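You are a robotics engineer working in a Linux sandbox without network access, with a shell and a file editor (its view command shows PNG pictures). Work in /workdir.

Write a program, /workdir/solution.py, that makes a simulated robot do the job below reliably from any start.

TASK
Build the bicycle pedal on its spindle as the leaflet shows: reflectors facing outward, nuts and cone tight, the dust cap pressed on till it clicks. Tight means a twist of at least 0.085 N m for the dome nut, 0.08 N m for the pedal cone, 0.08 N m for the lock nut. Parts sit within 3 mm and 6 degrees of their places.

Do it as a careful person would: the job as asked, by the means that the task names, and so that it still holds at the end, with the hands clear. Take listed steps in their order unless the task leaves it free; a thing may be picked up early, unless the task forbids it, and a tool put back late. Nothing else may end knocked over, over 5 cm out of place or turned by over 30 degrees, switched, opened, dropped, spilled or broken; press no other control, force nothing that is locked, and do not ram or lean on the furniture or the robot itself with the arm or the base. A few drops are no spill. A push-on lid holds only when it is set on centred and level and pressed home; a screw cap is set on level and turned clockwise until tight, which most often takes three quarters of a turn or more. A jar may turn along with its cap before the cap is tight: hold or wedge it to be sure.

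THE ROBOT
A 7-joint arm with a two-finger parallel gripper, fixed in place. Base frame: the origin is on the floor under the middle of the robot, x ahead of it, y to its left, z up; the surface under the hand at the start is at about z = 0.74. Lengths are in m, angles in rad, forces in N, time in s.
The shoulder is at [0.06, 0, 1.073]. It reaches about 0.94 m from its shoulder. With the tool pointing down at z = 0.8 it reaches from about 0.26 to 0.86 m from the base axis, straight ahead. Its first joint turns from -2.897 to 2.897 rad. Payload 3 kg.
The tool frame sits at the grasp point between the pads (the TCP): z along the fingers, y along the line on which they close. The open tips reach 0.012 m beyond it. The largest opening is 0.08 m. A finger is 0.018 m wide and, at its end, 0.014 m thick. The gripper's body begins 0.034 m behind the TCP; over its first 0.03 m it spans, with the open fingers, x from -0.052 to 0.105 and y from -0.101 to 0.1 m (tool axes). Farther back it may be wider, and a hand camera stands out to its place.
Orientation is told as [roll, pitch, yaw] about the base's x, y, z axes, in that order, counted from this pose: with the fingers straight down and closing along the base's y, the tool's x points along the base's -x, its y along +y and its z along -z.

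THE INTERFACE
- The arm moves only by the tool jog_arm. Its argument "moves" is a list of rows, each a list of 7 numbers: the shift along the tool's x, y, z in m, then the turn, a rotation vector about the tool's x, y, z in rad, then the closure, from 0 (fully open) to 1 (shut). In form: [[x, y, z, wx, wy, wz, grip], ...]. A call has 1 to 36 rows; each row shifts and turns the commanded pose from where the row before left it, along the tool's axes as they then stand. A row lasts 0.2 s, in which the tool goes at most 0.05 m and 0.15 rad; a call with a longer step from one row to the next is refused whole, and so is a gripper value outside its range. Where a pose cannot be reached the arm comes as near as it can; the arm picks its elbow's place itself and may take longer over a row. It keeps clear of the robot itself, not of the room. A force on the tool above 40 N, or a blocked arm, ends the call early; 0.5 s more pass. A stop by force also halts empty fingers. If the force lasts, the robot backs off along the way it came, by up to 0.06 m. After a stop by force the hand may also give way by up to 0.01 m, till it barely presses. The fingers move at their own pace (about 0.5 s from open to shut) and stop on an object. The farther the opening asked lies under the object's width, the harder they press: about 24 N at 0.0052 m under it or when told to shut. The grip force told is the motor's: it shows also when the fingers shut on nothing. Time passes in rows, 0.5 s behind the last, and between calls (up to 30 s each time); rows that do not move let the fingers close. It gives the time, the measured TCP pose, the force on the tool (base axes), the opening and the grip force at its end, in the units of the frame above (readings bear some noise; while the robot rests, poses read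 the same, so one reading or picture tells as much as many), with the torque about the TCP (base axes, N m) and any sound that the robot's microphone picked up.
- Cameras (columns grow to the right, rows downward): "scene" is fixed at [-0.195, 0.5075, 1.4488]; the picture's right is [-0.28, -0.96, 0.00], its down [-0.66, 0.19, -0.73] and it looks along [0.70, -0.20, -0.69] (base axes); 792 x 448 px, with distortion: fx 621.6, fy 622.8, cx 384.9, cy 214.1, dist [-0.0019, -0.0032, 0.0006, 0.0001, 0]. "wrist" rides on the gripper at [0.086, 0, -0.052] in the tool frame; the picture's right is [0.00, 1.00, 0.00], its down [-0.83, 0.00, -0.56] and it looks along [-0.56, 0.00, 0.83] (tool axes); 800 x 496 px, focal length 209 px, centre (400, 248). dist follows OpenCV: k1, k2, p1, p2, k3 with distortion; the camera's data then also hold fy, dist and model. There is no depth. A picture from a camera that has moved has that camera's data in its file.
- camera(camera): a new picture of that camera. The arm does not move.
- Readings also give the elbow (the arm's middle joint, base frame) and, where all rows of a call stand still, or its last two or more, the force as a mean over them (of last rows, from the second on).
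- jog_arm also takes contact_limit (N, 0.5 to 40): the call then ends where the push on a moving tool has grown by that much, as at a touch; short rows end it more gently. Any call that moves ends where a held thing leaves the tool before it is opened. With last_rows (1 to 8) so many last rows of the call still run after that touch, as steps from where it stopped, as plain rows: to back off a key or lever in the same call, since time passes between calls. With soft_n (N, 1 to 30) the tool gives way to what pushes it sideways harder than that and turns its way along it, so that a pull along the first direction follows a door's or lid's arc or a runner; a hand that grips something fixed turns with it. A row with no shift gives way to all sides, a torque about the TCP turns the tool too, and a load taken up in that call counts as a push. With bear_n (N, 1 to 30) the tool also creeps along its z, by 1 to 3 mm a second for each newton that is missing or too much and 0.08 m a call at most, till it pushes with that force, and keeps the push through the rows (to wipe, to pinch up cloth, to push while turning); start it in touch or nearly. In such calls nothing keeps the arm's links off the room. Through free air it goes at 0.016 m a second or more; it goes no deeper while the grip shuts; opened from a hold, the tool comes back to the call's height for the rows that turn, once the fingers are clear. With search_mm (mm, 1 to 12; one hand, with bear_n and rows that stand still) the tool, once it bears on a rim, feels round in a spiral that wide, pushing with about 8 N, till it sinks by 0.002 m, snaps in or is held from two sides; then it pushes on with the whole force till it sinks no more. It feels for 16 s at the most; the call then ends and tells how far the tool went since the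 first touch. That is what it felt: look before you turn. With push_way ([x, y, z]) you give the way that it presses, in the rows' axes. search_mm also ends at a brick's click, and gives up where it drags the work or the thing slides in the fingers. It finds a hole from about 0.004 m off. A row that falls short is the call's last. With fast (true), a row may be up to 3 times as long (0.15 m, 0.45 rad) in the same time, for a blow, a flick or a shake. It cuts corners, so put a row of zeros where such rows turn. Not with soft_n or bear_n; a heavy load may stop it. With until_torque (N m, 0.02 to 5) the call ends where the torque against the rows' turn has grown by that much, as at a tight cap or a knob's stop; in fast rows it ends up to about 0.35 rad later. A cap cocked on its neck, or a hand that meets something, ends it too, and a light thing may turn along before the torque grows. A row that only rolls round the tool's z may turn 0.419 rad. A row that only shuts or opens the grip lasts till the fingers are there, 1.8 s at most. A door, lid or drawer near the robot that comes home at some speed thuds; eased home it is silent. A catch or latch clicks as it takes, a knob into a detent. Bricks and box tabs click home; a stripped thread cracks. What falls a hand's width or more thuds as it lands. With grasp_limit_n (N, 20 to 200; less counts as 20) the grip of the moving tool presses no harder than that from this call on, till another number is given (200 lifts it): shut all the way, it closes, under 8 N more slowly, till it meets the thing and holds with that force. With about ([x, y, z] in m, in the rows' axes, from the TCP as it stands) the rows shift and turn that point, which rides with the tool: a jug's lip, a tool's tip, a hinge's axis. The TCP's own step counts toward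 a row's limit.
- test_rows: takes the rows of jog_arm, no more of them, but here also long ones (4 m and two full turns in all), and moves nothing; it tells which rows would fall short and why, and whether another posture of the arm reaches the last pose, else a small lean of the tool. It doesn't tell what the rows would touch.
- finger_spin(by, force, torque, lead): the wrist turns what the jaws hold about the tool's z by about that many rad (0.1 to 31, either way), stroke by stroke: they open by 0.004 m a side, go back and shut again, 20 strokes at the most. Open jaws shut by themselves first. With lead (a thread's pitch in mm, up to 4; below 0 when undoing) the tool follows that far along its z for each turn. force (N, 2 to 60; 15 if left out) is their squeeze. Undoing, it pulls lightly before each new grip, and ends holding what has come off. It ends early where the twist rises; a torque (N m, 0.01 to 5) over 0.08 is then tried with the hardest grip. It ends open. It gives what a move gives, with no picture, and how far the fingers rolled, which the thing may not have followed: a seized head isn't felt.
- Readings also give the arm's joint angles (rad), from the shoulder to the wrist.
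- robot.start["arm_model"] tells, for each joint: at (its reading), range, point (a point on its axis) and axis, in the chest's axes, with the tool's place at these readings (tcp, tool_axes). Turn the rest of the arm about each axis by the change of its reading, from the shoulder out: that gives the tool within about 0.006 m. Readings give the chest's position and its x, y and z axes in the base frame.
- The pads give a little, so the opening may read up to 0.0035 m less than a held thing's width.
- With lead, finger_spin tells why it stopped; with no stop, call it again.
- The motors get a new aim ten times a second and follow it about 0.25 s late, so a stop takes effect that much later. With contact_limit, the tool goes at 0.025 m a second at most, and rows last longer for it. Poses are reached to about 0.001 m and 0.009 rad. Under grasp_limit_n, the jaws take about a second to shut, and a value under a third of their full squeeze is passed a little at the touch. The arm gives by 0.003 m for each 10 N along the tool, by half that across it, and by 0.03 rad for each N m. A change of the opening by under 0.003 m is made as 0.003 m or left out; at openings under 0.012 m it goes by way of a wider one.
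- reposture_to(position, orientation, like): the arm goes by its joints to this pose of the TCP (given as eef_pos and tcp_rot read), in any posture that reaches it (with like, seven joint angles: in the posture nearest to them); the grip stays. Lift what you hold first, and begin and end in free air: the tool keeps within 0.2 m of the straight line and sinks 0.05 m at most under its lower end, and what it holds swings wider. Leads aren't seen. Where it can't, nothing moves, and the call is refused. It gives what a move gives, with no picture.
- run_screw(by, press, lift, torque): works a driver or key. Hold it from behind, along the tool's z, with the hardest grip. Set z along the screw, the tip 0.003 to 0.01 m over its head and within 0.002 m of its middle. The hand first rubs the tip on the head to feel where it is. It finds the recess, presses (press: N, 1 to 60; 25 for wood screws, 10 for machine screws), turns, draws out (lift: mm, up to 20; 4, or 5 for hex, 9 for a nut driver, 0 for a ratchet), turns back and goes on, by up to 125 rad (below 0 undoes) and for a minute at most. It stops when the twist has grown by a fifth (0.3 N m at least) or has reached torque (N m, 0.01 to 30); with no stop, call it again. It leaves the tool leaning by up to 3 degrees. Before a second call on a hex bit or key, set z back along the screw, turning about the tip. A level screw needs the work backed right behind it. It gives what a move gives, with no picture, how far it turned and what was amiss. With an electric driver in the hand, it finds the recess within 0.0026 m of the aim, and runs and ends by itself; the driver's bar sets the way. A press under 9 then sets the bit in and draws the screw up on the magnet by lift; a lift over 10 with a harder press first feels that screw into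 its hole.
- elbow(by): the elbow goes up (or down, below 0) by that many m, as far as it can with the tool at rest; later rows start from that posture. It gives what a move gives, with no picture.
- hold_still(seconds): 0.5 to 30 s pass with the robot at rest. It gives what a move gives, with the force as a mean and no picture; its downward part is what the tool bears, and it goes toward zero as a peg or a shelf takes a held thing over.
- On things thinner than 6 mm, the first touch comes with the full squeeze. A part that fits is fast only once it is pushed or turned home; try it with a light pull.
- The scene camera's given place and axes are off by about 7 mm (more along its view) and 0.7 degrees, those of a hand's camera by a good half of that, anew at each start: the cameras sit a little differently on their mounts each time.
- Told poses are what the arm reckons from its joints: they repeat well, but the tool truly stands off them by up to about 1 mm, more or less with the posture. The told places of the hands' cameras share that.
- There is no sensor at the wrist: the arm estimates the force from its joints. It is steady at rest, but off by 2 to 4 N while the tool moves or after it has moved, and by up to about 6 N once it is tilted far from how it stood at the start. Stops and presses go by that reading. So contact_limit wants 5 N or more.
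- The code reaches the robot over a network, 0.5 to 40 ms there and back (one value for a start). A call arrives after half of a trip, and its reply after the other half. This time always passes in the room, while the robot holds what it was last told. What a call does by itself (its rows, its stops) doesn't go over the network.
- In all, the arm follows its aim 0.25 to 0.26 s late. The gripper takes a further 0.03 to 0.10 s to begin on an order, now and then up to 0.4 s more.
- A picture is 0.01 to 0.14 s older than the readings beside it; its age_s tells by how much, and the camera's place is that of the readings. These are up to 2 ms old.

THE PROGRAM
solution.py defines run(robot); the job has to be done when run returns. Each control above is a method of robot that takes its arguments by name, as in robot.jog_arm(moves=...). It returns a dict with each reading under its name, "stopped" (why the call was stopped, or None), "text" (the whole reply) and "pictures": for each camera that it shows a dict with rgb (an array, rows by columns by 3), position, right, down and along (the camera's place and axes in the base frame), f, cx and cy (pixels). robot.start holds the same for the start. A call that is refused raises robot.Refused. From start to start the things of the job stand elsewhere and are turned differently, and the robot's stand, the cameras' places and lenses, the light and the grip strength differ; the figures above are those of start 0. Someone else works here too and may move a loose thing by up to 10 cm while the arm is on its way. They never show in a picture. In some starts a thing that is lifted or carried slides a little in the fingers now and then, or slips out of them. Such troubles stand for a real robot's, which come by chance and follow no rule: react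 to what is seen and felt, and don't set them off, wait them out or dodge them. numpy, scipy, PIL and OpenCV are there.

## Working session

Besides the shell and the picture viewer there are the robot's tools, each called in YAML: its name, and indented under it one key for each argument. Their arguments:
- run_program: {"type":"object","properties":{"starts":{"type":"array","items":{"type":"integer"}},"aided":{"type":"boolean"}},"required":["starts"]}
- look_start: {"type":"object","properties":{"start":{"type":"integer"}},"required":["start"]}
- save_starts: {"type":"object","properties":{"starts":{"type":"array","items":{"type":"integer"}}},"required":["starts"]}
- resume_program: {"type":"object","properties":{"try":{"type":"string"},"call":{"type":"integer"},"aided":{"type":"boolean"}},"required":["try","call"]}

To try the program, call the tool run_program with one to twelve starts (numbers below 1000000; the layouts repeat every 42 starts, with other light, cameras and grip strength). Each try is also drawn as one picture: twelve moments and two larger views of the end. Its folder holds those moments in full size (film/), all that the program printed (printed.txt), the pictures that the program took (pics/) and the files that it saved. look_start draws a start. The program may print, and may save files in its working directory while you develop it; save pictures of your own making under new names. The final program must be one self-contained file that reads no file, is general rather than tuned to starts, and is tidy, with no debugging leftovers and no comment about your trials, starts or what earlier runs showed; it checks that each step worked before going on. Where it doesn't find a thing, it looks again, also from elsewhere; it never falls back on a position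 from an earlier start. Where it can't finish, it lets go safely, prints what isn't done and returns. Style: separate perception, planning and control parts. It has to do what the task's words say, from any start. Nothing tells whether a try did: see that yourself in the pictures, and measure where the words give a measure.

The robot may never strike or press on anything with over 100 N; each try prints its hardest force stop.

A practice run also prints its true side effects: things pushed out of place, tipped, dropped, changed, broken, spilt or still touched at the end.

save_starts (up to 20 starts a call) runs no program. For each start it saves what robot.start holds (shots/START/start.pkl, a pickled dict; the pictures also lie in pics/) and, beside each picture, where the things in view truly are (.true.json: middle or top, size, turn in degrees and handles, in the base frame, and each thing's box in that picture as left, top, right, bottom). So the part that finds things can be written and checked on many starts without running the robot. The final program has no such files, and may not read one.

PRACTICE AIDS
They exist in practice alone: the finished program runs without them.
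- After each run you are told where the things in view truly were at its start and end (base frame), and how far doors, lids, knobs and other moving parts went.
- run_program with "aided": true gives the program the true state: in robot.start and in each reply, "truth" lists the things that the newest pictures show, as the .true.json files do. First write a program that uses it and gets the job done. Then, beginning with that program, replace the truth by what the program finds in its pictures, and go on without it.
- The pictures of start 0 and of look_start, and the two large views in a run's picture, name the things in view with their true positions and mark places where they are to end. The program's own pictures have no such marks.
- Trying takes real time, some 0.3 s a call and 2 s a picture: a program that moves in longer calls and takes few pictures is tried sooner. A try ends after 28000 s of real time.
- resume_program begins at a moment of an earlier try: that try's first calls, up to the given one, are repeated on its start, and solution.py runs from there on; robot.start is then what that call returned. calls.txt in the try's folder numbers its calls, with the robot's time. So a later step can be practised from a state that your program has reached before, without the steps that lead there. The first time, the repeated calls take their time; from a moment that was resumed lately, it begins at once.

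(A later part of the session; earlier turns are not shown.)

View /workdir/tmp/m1.png

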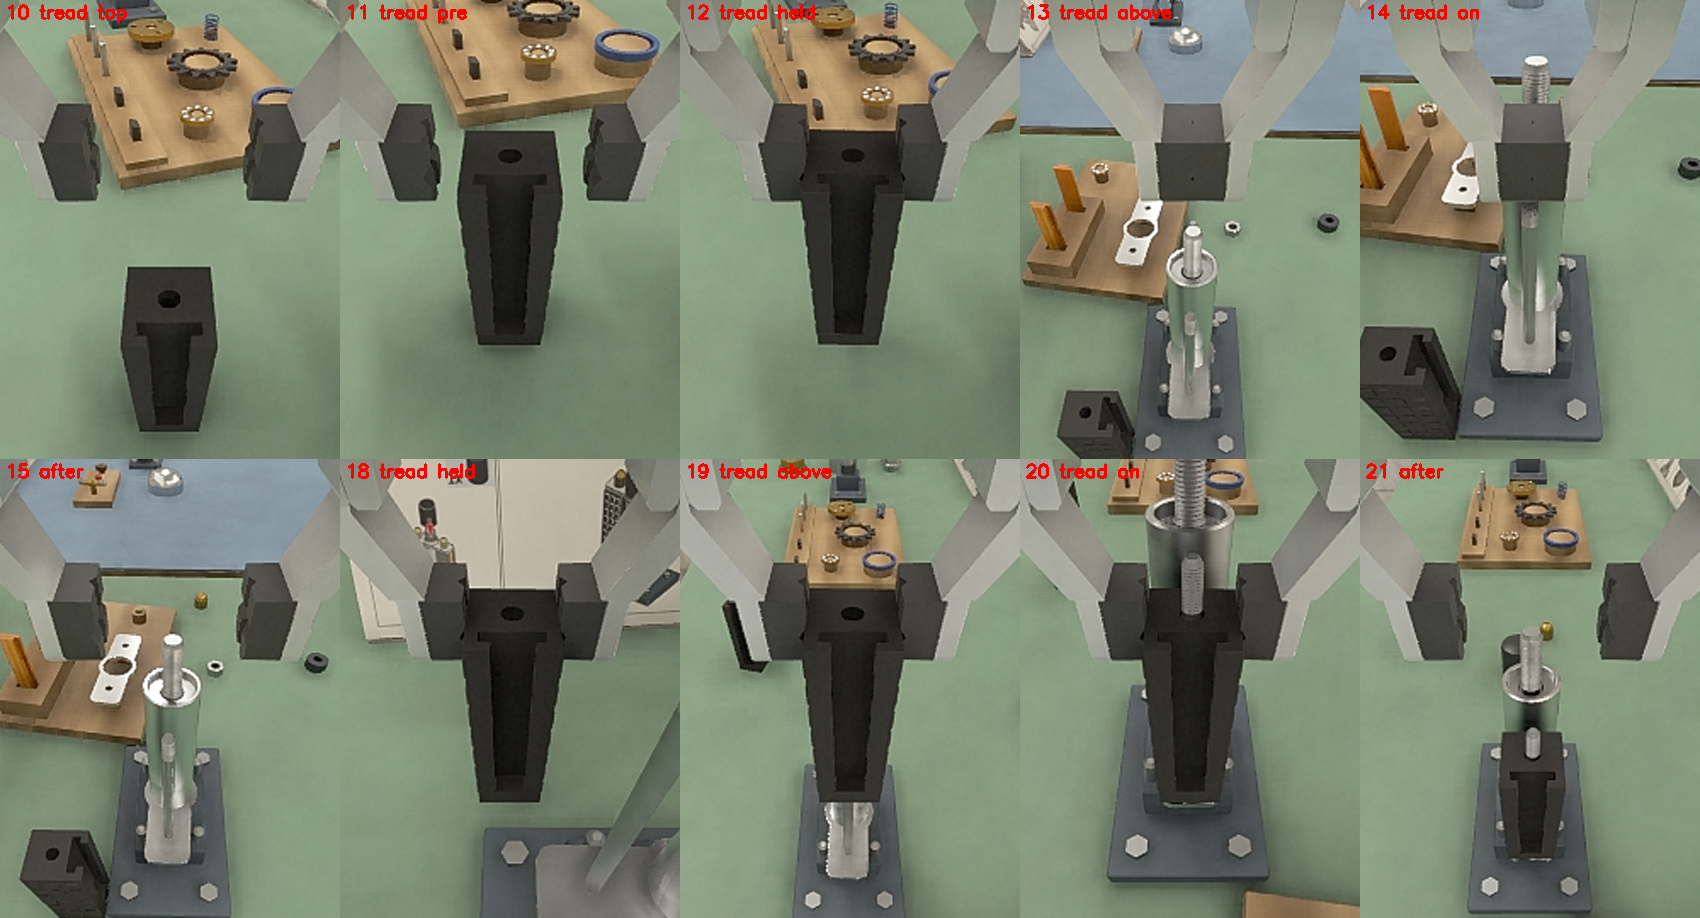

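```bash
cd /workdir; ls; cat mk.sh; cat src/a_geometry.py
```

```text
body.py
dev.py
exp8.py
explib.py
geo.py
mk.sh
mont.py
pics
runs
shots
solution.py
src
start0
tmp
vw.py
cat src/a_*.py src/b_*.py src/e_*.py dev.py exp8.py body.py > solution.py
"""Builds the rubber-block bicycle pedal on its spindle.

Lengths are in mm, angles in rad, and poses are 4x4 matrices in the base frame.
"""
from dataclasses import dataclass, field

import cv2
import numpy as np
from numpy import pi
from numpy.linalg import inv, norm
from scipy.ndimage import gaussian_filter1d
from scipy.spatial.transform import Rotation


# ======================================================================================
# Geometry
# ======================================================================================

def shift(x=0.0, y=0.0, z=0.0):
    pose = np.eye(4)
    pose[:3, 3] = x, y, z
    return pose


def turn(x=0.0, y=0.0, z=0.0):
    pose = np.eye(4)
    pose[:3, :3] = Rotation.from_rotvec([x, y, z]).as_matrix()
    return pose


def make_pose(axes, place):
    pose = shift(*place)
    pose[:3, :3] = Rotation.from_matrix(axes).as_matrix()
    return pose


def upright(x, y, z, yaw=0.0):
    return shift(x, y, z) @ turn(z=yaw)


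def carry(pose, points):
    return np.asarray(points) @ pose[:3, :3].T + pose[:3, 3]


def rotvec(pose):
    return Rotation.from_matrix(pose[:3, :3]).as_rotvec()


def yaw_of(pose):
    return np.arctan2(pose[1, 0], pose[0, 0])


def tilt_of(pose):
    return np.arccos(np.clip(pose[2, 2], -1, 1))


def wrap(angle, period=2 * pi):
    return (angle + period / 2) % period - period / 2


def polygon(radius, sides, x=0.0, y=0.0, phase=0.0):
    angles = phase + np.arange(sides) * 2 * pi / sides
    return np.c_[x + radius * np.cos(angles), y + radius * np.sin(angles)]


def rectangle(x0, x1, y0, y1):
    return np.array([[x0, y0], [x1, y0], [x1, y1], [x0, y1]], float)


class Shape:
    """A rigid model: sampled sharp edges, upright round rods, and convex solids that hide them."""

    def __init__(self):
        self.points, self.tangents, self.rods, self.solids = [], [], [], []

    def line(self, start, end, count):
        start, end = np.array(start, float), np.array(end, float)
        self.points += [start + t * (end - start) for t in (np.arange(count) + 1) / (count + 1)]
        self.tangents += [(end - start) / norm(end - start)] * count
        return self

    def arc(self, radius, z, angles, x=0.0, y=0.0):
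        self.points += [[x + radius * np.cos(a), y + radius * np.sin(a), z] for a in angles]
        self.tangents += [[-np.sin(a), np.cos(a), 0] for a in angles]
        return self

    def ring(self, radius, z, count, x=0.0, y=0.0):
        return self.arc(radius, z, np.arange(count) * 2 * pi / count, x, y)

    def outline(self, corners, z, spacing):
        for a, b in zip(corners, np.roll(corners, -1, 0)):
            self.line([*a, z], [*b, z], max(2, round(norm(b - a) / spacing)))
        return self

    def solid(self, corners, z0, z1, pose=np.eye(4)):
        sides = np.roll(corners, -1, 0) - corners
        normals = np.c_[sides[:, 1], -sides[:, 0]] / norm(sides, axis=1)[:, None]
        limits = np.r_[(normals * corners).sum(1), z1, -z0]
        normals = np.r_[np.c_[normals, np.zeros(len(normals))], [[0, 0, 1], [0, 0, -1]]] @ pose[:3, :3].T
        self.solids.append((normals, limits + normals @ pose[:3, 3]))
        return self

    def uprights(self, corners, z0, z1, count):
        for corner in corners:
            self.line([*corner, z0], [*corner, z1], count)
        return self

    def rod(self, radius, z0, z1, count, x=0.0, y=0.0):
        self.rods.append((x, y, radius, np.linspace(z0, z1, count + 2)[1:-1]))
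        return self.solid(polygon(radius, 16, x, y), z0, z1)

    def edges(self, eye):
        """Points and tangents of all edges, with the rods' outlines as seen from eye."""
        points, tangents = [np.reshape(self.points, (-1, 3))], [np.reshape(self.tangents, (-1, 3))]
        for x, y, radius, heights in self.rods:
            way = eye[:2] - [x, y]
            half = np.arccos(min(1, radius / norm(way)))
            for angle in np.arctan2(way[1], way[0]) + np.array([-half, half]):
                foot = [x + radius * np.cos(angle), y + radius * np.sin(angle), 0]
                points.append(foot + np.outer(heights, [0, 0, 1]))
                tangents.append(np.tile([0, 0, 1.0], (len(heights), 1)))
        return np.concatenate(points), np.concatenate(tangents)

    def hides(self, points, eye, grow=-0.25):
        hidden = np.zeros(len(points), bool)
        for normals, limits in self.solids:
            outside, rate = points @ normals.T - limits - grow, (eye - points) @ normals.T
            crossing = -outside / np.where(rate == 0, 1e-12, rate)
            enter = np.where(rate < 0, crossing, 0).max(1).clip(min=0)
            leave = np.where(rate >= 0, crossing, 1).min(1).clip(max=1)
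            hidden |= enter < leave
        return hidden

    def distance(self, points):
        """A lower bound of each point's distance from the solids, below zero inside them."""
        return np.min([(points @ normals.T - limits).max(-1) for normals, limits in self.solids], axis=0)


# ---- The kit. Each part has its origin at the foot of its bore, and z up. ----

TABLE_Z = 740.0
SPINDLE_TIP = 143.0
ROD_X, ROD_TIP = 28.0, 83.0
SIDES = (-1, 1)


def stand_shape():
    shape = Shape()
    base, block = rectangle(-62, 62, -36, 36), rectangle(-31.4, 31.4, -20.5, 20.5)
    shape.outline(base, 0.5, 6).outline(base, 7.3, 6).solid(base, 0, 7.3)
    shape.outline(block, 28.6, 8).solid(block, 7, 28.6)
    for a in SIDES:
        for b in SIDES:
            shape.outline(polygon(5.2, 6, 49 * a, 23 * b, pi / 6), 11.6, 1.7)
            shape.rod(2.9, 29, 40, 3, 24 * a, 15.85 * b).ring(1.45, 41.4, 8, 24 * a, 15.85 * b)
    shape.rod(8.8, 29, 36.7, 2).ring(8.8, 36.7, 16)
    shape.rod(4.5, 37, 119.1, 24).ring(4.5, 119.1, 20)
    return shape.rod(3.95, 119, 141.2, 14).ring(3.95, 141.2, 20).ring(3.0, SPINDLE_TIP, 24)


def add_plate(shape, z):
    for a in SIDES:
        shape.line([44 * a, -8, z], [44 * a, 8, z], 8).arc(15.5, z, a * np.linspace(1.02, 2.12, 8))
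        for b in SIDES:
            shape.line([10 * a, 12.05 * b, z], [40 * a, 12.05 * b, z], 12)
            shape.arc(5, z, np.arctan2(b, a) + np.array([-0.45, 0, 0.45]), 39 * a, 7.05 * b)
    return shape.solid(rectangle(-44, 44, -12, 12), 0, z).solid(polygon(15.5, 16), 0, z)


def plate_shape():
    shape = add_plate(Shape(), 4).ring(12.45, 4, 36)
    return shape.ring(2.95, 4, 14, ROD_X).ring(2.95, 4, 14, -ROD_X)


def frame_shape():
    shape = add_plate(Shape(), 2.8)
    shape.rod(12, 3, 79.3, 14).ring(11.95, 82.3, 36).ring(10, 83.3, 32).ring(5.1, 79.3, 20)
    for side in SIDES:
        x = ROD_X * side
        shape.rod(2.5, 3, 72.5, 10, x).ring(2.5, 72.5, 12, x).rod(2.5, 72.5, 80.5, 5, x).ring(1.6, ROD_TIP, 12, x)
    return shape


def tread_shape():
    slot = np.array([[15, 5.5], [11.7, 5.5], [11.7, 8.5], [7.7, 8.5]])
    block = rectangle(-12, 15, -11.95, 11.95)
    top = np.r_[block[:2], slot * [1, -1], slot[::-1], block[2:]]
    shape = Shape().outline(top, 68, 1.8).ring(3.1, 68, 20).outline(block, 0, 3)
    return shape.uprights(block, 0, 68, 14).solid(block, 0, 68)


def reflector_shape():
    back, lens = rectangle(-1.4, 1.4, -7.9, 7.9), rectangle(1.4, 4.8, -5, 5)
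    shape = Shape().outline(back, 59, 1.2).outline(lens, 58.7, 1.2).outline(back, 0, 2)
    shape.uprights(back, 0, 59, 14).uprights(lens[1:3], 0, 58.7, 14)
    return shape.solid(back, 0, 59).solid(lens, 0, 58.7)


def race_shape():
    return Shape().ring(9.3, 4.1, 40).ring(4.85, 4.1, 28).ring(9.3, 0.9, 24).solid(polygon(9.3, 16), 0.9, 4.1)


def dome_shape():
    shape = Shape().ring(6.9, 0, 28).rod(7, 0, 10, 8)
    return shape.ring(6.6, 10.2, 28)


def cone_shape():
    return Shape().ring(9.9, 10, 36).ring(4.2, 10, 28).ring(9.9, 1.5, 28).rod(10, 1.5, 10, 5)


def lock_nut_shape():
    corners = polygon(8, 6)
    shape = Shape().outline(corners, 8, 1.3).ring(4.45, 8, 28).outline(corners, 0, 3)
    return shape.uprights(corners, 0, 8, 2).solid(corners, 0, 8)


def cap_shape():
    return Shape().ring(14.9, 0, 36).ring(14.9, 31.4, 36).rod(14.9, 0, 31.4, 14)


STAND, PLATE, FRAME, TREAD, REFLECTOR = stand_shape(), plate_shape(), frame_shape(), tread_shape(), reflector_shape()
RACE, DOME, CONE, LOCK_NUT, CAP = race_shape(), dome_shape(), cone_shape(), lock_nut_shape(), cap_shape()

# ---- The hand, in the tool frame. ----

TIP = 12.0
OPEN = 80.0
CAMERA_MOUNT = make_pose(np.array([[0, 1, 0], [-0.8275, 0, -0.5615], [-0.5615, 0, 0.8275]]).T, (86, 0, -52))
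POINTING_DOWN = turn(y=pi)


def tool_pose(place, heading, lean=0.0):
    """The hand camera looks along heading, and lean swings the fingertips that way."""
    return upright(*place, heading) @ turn(y=-lean) @ POINTING_DOWN


def heading_of(tool):
    return np.arctan2(-tool[0, 1], tool[1, 1])


def hand_shape(gap):
    shape = Shape().solid(rectangle(-24, 24, -101, 101), -90, -34)
    for side in SIDES:
        for inner, outer, z0, z1 in ((0, 13.5, -6, TIP), (7, 20, -16, -6), (10, 26, -34, -16)):
            y0, y1 = sorted((side * (gap / 2 + inner), side * (gap / 2 + outer)))
            shape.solid(rectangle(-9, 9, y0, y1), z0, z1)
    return shape
```

```bash
cd /workdir; cat src/b_fitting.py src/e_arm.py dev.py exp8.py body.py vw.py
```

```text
# ======================================================================================
# Perception
# ======================================================================================

class View:
    """A picture with its camera. For the hand camera, also the tool's pose and the jaws' opening."""

    def __init__(self, picture, mount=None, gap=None):
        self.image = picture["rgb"].astype(np.float32)
        self.focal = np.array([picture["f"], picture.get("fy", picture["f"])])
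        self.centre = np.array([picture["cx"], picture["cy"]]) - 0.5
        axes = np.array([picture["right"], picture["down"], picture["along"]]).T
        self.camera = make_pose(axes, 1000 * np.asarray(picture["position"]))
        self.hand = []
        if mount is not None:
            self.tool = self.camera @ inv(CAMERA_MOUNT)
            self.camera = self.tool @ mount
            self.hand = [(hand_shape(gap), self.tool)]

    @property
    def eye(self):
        return self.camera[:3, 3]

    def project(self, points):
        local = (points - self.eye) @ self.camera[:3, :3]
        return local[..., :2] / local[..., 2:].clip(min=1e-3) * self.focal + self.centre

    def frames(self, pixels, border=3):
        return ((pixels >= border) & (pixels < np.array(self.image.shape[1::-1]) - 1 - border)).all(-1)

    def blocked(self, points, things):
        hidden = np.zeros(len(points), bool)
        for shape, pose in [*self.hand, *things]:
            back = inv(pose)
            hidden |= shape.hides(carry(back, points), carry(back, self.eye), grow=0.5)
        return hidden

    def model_edges(self, shape, pose, things=()):
        """The edge points of a shape that this view can show, their pixels and the edges' normals there."""
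        eye = carry(inv(pose), self.eye)
        local, tangents = shape.edges(eye)
        points = carry(pose, local)
        pixels = self.project(points)
        along = self.project(carry(pose, local + 0.1 * tangents)) - pixels
        normals = along[:, ::-1] * [1, -1] / norm(along, axis=1, keepdims=True).clip(min=1e-9)
        shown = self.frames(pixels) & ~shape.hides(local, eye) & ~self.blocked(points, things)
        return points[shown], pixels[shown], normals[shown]

    def nearest_edges(self, pixels, normals, reach):
        """How far along each normal the picture has an edge, and how distinct that is (0 to 1)."""
        steps = np.arange(-reach - 2, reach + 2.01, 0.25)
        sideways = normals[:, ::-1] * [-1, 1]
        profile = 0
        for offset in (-0.8, 0, 0.8):
            places = (pixels + offset * sideways)[:, None] + steps[:, None] * normals[:, None]
            profile += cv2.remap(self.image, places.astype(np.float32), None, cv2.INTER_CUBIC,
                                 borderMode=cv2.BORDER_REPLICATE) / 3
        slope = 4 * norm(gaussian_filter1d(profile, 2.0, axis=1, order=1), axis=2)
        before, middle, after, steps = slope[:, :-2], slope[:, 1:-1], slope[:, 2:], steps[1:-1]
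        peaks = (middle >= before) & (middle > after) & (middle > 3) & (abs(steps) <= reach)
        merit = peaks * np.sqrt(middle) * np.exp(-0.72 * (steps / reach) ** 2)
        best = np.arange(len(pixels)), merit.argmax(1)
        a, b, c = before[best], middle[best], after[best]
        offsets = steps[best[1]] + 0.125 * (a - c) / np.minimum(a - 2 * b + c, -1e-6)
        return offsets.clip(-reach, reach), peaks[best] * b ** 2 / (b ** 2 + 100)


def nudged(pose, step):
    """The pose shifted along, and turned about, the base's axes at its own origin."""
    return shift(*(pose[:3, 3] + step[:3])) @ turn(*step[3:]) @ shift(*-pose[:3, 3]) @ pose


def edge_equations(view, shape, pose, things, reach):
    """Edge misses in pixels, their weights, and their derivatives by the shape's and the camera's pose."""
    points, pixels, normals = view.model_edges(shape, pose, things)
    if len(points) == 0:
        return np.zeros(0), np.zeros(0), np.zeros((0, 12))
    misses, weights = view.nearest_edges(pixels, normals, reach)
    local = carry(inv(view.camera), points)
    across = normals * view.focal / local[:, 2:]
    by_local = np.c_[across, -(across * local[:, :2]).sum(1) / local[:, 2]]
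    by_point = by_local @ view.camera[:3, :3].T
    return misses, weights, np.c_[by_point, np.cross(points - pose[:3, 3], by_point),
                                  -by_local, -np.cross(local, by_local)]


def robust_step(misses, weights, slopes, reach, sigma, so_far):
    """The parameter step that best explains the edge misses, held back by a prior of the given spread."""
    step = np.zeros(len(sigma))
    for _ in range(5):
        trust = weights / (1 + ((misses - slopes @ step) / (reach / 4)) ** 2) / (reach / 2) ** 2
        normal = (slopes.T * trust) @ slopes + np.diag(sigma ** -2.0)
        step = np.linalg.solve(normal, (slopes.T * trust) @ misses - so_far / sigma ** 2)
    return step


ON_TABLE = np.array([20, 20, 0.15, 1e-5, 1e-5, 0.5])
FINE, COARSE = (2.5, 2, 1.5, 1.5), (6, 5, 4, 3, 2.5, 2, 1.5, 1.5)


def fit_pose(shape, guess, views, sigma=ON_TABLE, reaches=FINE, things=(), axes=np.eye(3)):
    """Pulls a shape's edges onto those of the pictures; sigma is the guess's spread along and about axes."""
    basis = np.kron(np.eye(2), axes)
    total = np.zeros(6)
    for reach in reaches:
        pose = nudged(guess, basis @ total)
        misses, weights, slopes = map(np.concatenate, zip(*(edge_equations(v, shape, pose, things, reach)
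                                                            for v in views)))
        total += robust_step(misses, weights, slopes[:, :6] @ basis, reach, np.asarray(sigma, float), total)
    return nudged(guess, basis @ total)


def agreement(shape, pose, views, things=()):
    """The share of a shape's edges that the pictures show where they should be (0 to 1)."""
    misses, weights, _ = map(np.concatenate, zip(*(edge_equations(v, shape, pose, things, 1.5) for v in views)))
    return np.sum(np.sqrt(weights) * np.exp(-(misses / 0.8) ** 2)) / max(len(misses), 25)


def calibrate(stand, mount, views, reaches):
    """Finds the stand's pose and the hand camera's true mount together, from views all round the stand."""
    sigma = np.array([20, 20, 0.02, 1e-5, 1e-5, 0.5, 10, 10, 10, 0.03, 0.03, 0.03])
    total = np.zeros(12)
    for reach in (*reaches, None):
        pose, true_mount = nudged(stand, total[:6]), mount @ shift(*total[6:9]) @ turn(*total[9:])
        for view in views:
            view.camera = view.tool @ true_mount
        if reach is None:
            return pose, true_mount
        misses, weights, slopes = map(np.concatenate, zip(*(edge_equations(v, STAND, pose, (), reach)
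                                                            for v in views)))
        total += robust_step(misses, weights, slopes, reach, sigma, total)


# ======================================================================================
# Control
# ======================================================================================

class Arm:
    """Moves the hand to poses in the base frame, keeping track of the pose last commanded."""

    def __init__(self, robot):
        self.robot, self.reading = robot, robot.start
        self.mount = CAMERA_MOUNT
        self.closure = float(np.clip(1 - self.gap / OPEN, 0, 1)) if self.reading["grasp_force"] < 5 else 1.0
        self.offset = np.zeros(3)
        self.aim = self.measured

    @property
    def gap(self):
        return 1000 * self.reading["finger_gap"]

    @property
    def force(self):
        return np.array(self.reading["wrist_force"])

    @property
    def measured(self):
        """The tool's pose by the last reading, shifted into the frame in which the hand camera is told."""
        axes = Rotation.from_euler("xyz", self.reading["tcp_rot"]).as_matrix() @ POINTING_DOWN[:3, :3]
        return make_pose(axes, 1000 * np.array(self.reading["eef_pos"]) + self.offset)

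    def look(self):
        view = View(self.robot.camera(camera="wrist")["pictures"]["wrist"], self.mount, self.gap)
        change = 0.8 * (view.tool - self.measured)[:3, 3]
        self.offset = self.offset + change
        self.aim = shift(*change) @ self.aim
        return view

    def rows_to(self, goals, stride, sweep):
        """Rows that lead straight from goal to goal, and the commanded pose after each."""
        rows, poses = [], [self.aim]
        for goal in goals:
            start = poses[-1]
            way, spin = (goal - start)[:3, 3], rotvec(inv(start) @ goal)
            count = max(1, int(np.ceil(max(norm(way) / stride, norm(spin) / sweep) - 1e-6)))
            for share in np.arange(1, count + 1) / count:
                step = inv(poses[-1]) @ shift(*(share * way)) @ start @ turn(*(share * spin))
                slide, swing = step[:3, 3].round(1), rotvec(step).round(3)
                rows.append([*map(float, slide / 1000), *map(float, swing), self.closure])
                poses.append(poses[-1] @ shift(*slide) @ turn(*swing))
        return rows, poses

    def move(self, *goals, stride=40.0, sweep=0.14, **limits):
        """Returns whether the hand came to the last goal without a stop."""
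        rows, poses = self.rows_to(goals, stride, sweep)
        for first in range(0, len(rows), 36):
            self.reading = self.robot.jog_arm(moves=rows[first:first + 36], **limits)
            if self.reading["stopped"]:
                self.aim = self.stop_pose(poses[first:first + 37])
                return False
        self.aim = poses[-1]
        slack = (self.measured - self.aim)[:3, 3]
        self.aim = shift(*(0.3 * slack * (norm(slack) < 1.5))) @ self.aim
        return True

    def stop_pose(self, poses):
        """After a stop, the commanded pose is that point of the rows' path which lies nearest to the tool."""
        measured, options = self.measured, []
        for start, end in zip(poses, poses[1:]):
            way, rest = (np.r_[step[:3, 3], 100 * rotvec(step)] for step in (inv(start) @ end, inv(start) @ measured))
            share = np.clip(way @ rest / max(way @ way, 1e-9), 0, 1)
            options.append((norm(rest - share * way), start @ shift(*(share * way[:3])) @ turn(*(share * way[3:] / 100))))
        miss, pose = min(options, key=lambda option: option[0])
        return pose if miss < 3 else measured

    def jaws(self, gap, **limits):
        self.closure = float(np.clip(1 - gap / OPEN, 0, 1))
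        self.reading = self.robot.jog_arm(moves=[[0.0] * 6 + [self.closure]], **limits)

# ---- development helpers ----
import pickle
SHOTS=[]; LOG=open('log.txt','w')
class Spy:
    def __init__(s,robot): s.r=robot; s.start=robot.start; s.Refused=robot.Refused; s.last=robot.start; s.n=0
    def __getattr__(s,name):
        def call(**kw):
            d=getattr(s.r,name)(**kw); s.n+=1
            if name=='camera':
                p=dict(d['pictures'][kw['camera']]); p['tag']=str(s.n); p['cam']=kw['camera']; p['read']={k:v for k,v in s.last.items() if k not in('pictures','truth')}; p['truth']=d.get('truth'); SHOTS.append(p)
                LOG.write('%d camera %s shot %d\n'%(s.n,kw['camera'],len(SHOTS)-1))
            else:
                if 'eef_pos' in d: s.last=d
                LOG.write('%d %s %s %s\n'%(s.n,name,{k:(len(v) if k=='moves' else v) for k,v in kw.items()},brief(d)))
            LOG.flush(); return d
        return call
def brief(d):
    if 'eef_pos' not in d: return d['text']
    x={k:v for k,v in d.items() if k not in ('stopped','text','time','eef_pos','tcp_rot','wrist_force','moment','finger_gap','grasp_force','joint angles','elbow',"joints allow a turn about the tool's z of",'chest position','chest axes','pictures','truth','mean force','arm_model')}
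    return 't%.0f %s %s F%s M%s g%.1f/%.0f %s'%(d['time'],np.round(np.array(d['eef_pos'])*1000,1),d['tcp_rot'],d['wrist_force'],d['moment'],d['finger_gap']*1000,d['grasp_force'],str(x).replace('; the commanded pose now lies on the row\'s line, as far along as the tool got','').replace('the force on the tool changed by as much as was asked','touch') if x else '')
def dump(): pickle.dump(SHOTS,open('shots.pkl','wb'))
def tag(t): SHOTS[-1]['tag']=t
def ps(T): return '(%.2f %.2f %.2f yaw %.1f tilt %.1f %.1f)'%(*T[:3,3],np.degrees(yaw_of(T)),np.degrees(T[0,2]),np.degrees(T[1,2]))

D=np.radians
MOUNT8=CAMERA_MOUNT@shift(.71,-.55,4.26)@turn(0,-.00113,-.0017)
ST=upright(287.4,501.4,740,D(-44.8))
class X:
    def __init__(s,robot):
        s.robot=Spy(robot); s.a=Arm(s.robot); s.a.mount=MOUNT8
    def say(s,t): print(t,brief(s.a.reading))
    def look(s,t=''): v=s.a.look(); tag(t); return v
    def up(s,z): s.a.move(shift(z=z-s.a.aim[2,3])@s.a.aim)
    def over(s,T,z):
        if s.a.aim[2,3]<z-1: s.up(z)
        s.a.move(shift(z=max(0,z-T[2,3]))@T,T,T)
    def pick(s,shape,guess,height,heading,gap,travel=900,name='',sigma=ON_TABLE,local=(0,0),force=200):
        a=s.a; a.jaws(gap)
        def g(P): return tool_pose(carry(P,[*local,height]),heading)
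        s.over(shift(z=26)@g(guess)@shift(x=-25),travel); v=s.look(name+' top')
        P=fit_pose(shape,guess,[v],sigma,COARSE); a.move(shift(z=26)@g(P),g(P),g(P),stride=15); w=s.look(name+' pre')
        P=fit_pose(shape,P,[v,w],sigma); print(name,ps(P),'agree %.2f'%agreement(shape,P,[v,w]),'off',(inv(w.tool)@g(P))[:3,3].round(2))
        a.jaws(0,grasp_limit_n=force); s.say(name+' shut'); H=inv(w.tool)@P; H[1,3]+=-carry(H,[*local,height])[1]
        a.move(shift(z=25)@a.aim,stride=10); u=s.look(name+' held')
        Q=fit_pose(shape,u.tool@H,[u],[1,1,.05,.01,.03,.1],axes=u.tool[:3,:3]); print(' held change',(inv(u.tool)@Q-H)[:3,3].round(2),np.degrees(rotvec(inv(u.tool@H)@Q)).round(1),'agree %.2f'%agreement(shape,Q,[u]))
        return inv(u.tool)@Q
    def hover(s,H,goal,travel,name=''):
        T=goal@inv(H); s.over(T,travel); v=s.look(name+' above'); e=(goal-v.tool@H)[:3,3]; print(name,'hover err',e.round(2))
        s.a.aim=shift(*-e)@T if False else s.a.aim
        return shift(*e)@s.a.aim
def run(robot):
    x=X(robot); a=x.a
    try:
        x.up(1000); p0=a.measured[:3,3]
        a.reading=x.robot.jog_arm(moves=[[0.00004,0,0,0,0,0.0004,0]]*36); print('round test',a.measured[:3,3]-p0,a.reading['tcp_rot']); a.aim=a.measured
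        H=x.pick(RACE,upright(472.2,368,760,0),10,D(37),32,900,'race')
        T=x.hover(H,ST@shift(z=146)@turn(z=D(90-37)),900,'race')
        a.move(shift(z=-1)@T); a.move(shift(z=-32)@T,stride=3,contact_limit=6); x.say('race on'); a.jaws(32); x.up(900)
        H=x.pick(FRAME,upright(215,367.2,740,D(82.95)),80,D(82.95),40,900,'frame')
        T=x.hover(H,ST@shift(z=146)@turn(z=pi),975,'frame')
        a.move(shift(z=-1)@T); a.move(shift(z=-109)@T,stride=4,contact_limit=6); x.say('frame on'); a.jaws(40)
        V=[]
        for h in (135,45):
            x.over(tool_pose(ST[:3,3]+[0,0,165],D(h))@shift(x=-25),905); V.append(x.look('frame seen'))
        F=fit_pose(FRAME,ST@shift(z=39),V,[2,2,1,.02,.02,.1],COARSE,[(STAND,ST)]); print('frame in stand',ps(inv(ST)@F),agreement(FRAME,F,V))
        for side,g in((-1,upright(76.15,572.9,740,D(-61.9))),(1,upright(288.8,574,740,D(-134.7)))):
            H=x.pick(TREAD,g,70,yaw_of(g)+pi,40,920,'tread')
            rod=carry(F,[28*side,0,ROD_TIP+3]); T=x.hover(H,upright(*rod,yaw_of(F)+(pi if side<0 else 0)),965,'tread')
            a.move(shift(z=-1)@T); a.move(shift(z=-85)@T,stride=4,contact_limit=6); x.say('tread on'); x.look('tread on'); a.jaws(36); x.up(910); x.look('after')
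    finally: dump()
import sys,cv2,pickle,numpy as np,glob
from mont import mont
run=sorted(glob.glob('runs/*'))[-1] if sys.argv[1]=='-' else glob.glob('runs/'+sys.argv[1]+'*')[0]
S=pickle.load(open(run+'/shots.pkl','rb'))
sel=[int(x) for x in sys.argv[2].split(',')] if len(sys.argv)>2 and sys.argv[2]!='-' else range(len(S))
x0,y0,x1,y1=[int(x) for x in sys.argv[3].split(',')] if len(sys.argv)>3 else (300,60,500,330)
cols=int(sys.argv[4]) if len(sys.argv)>4 else 5; sc=min(4,1700/cols/(x1-x0))
ims=[]
for i in sel:
    im=(255*(cv2.rotate(S[i]['rgb'][...,::-1].copy(),cv2.ROTATE_180)/255)**.75).astype(np.uint8)[y0:y1,x0:x1]
    im=cv2.resize(im,None,fx=sc,fy=sc,interpolation=cv2.INTER_CUBIC); cv2.putText(im,f"{i} {S[i]['tag']}",(5,18),0,.6,(0,0,255),2); ims.append(im)
mont(ims,'tmp/m1.png',cols)
```

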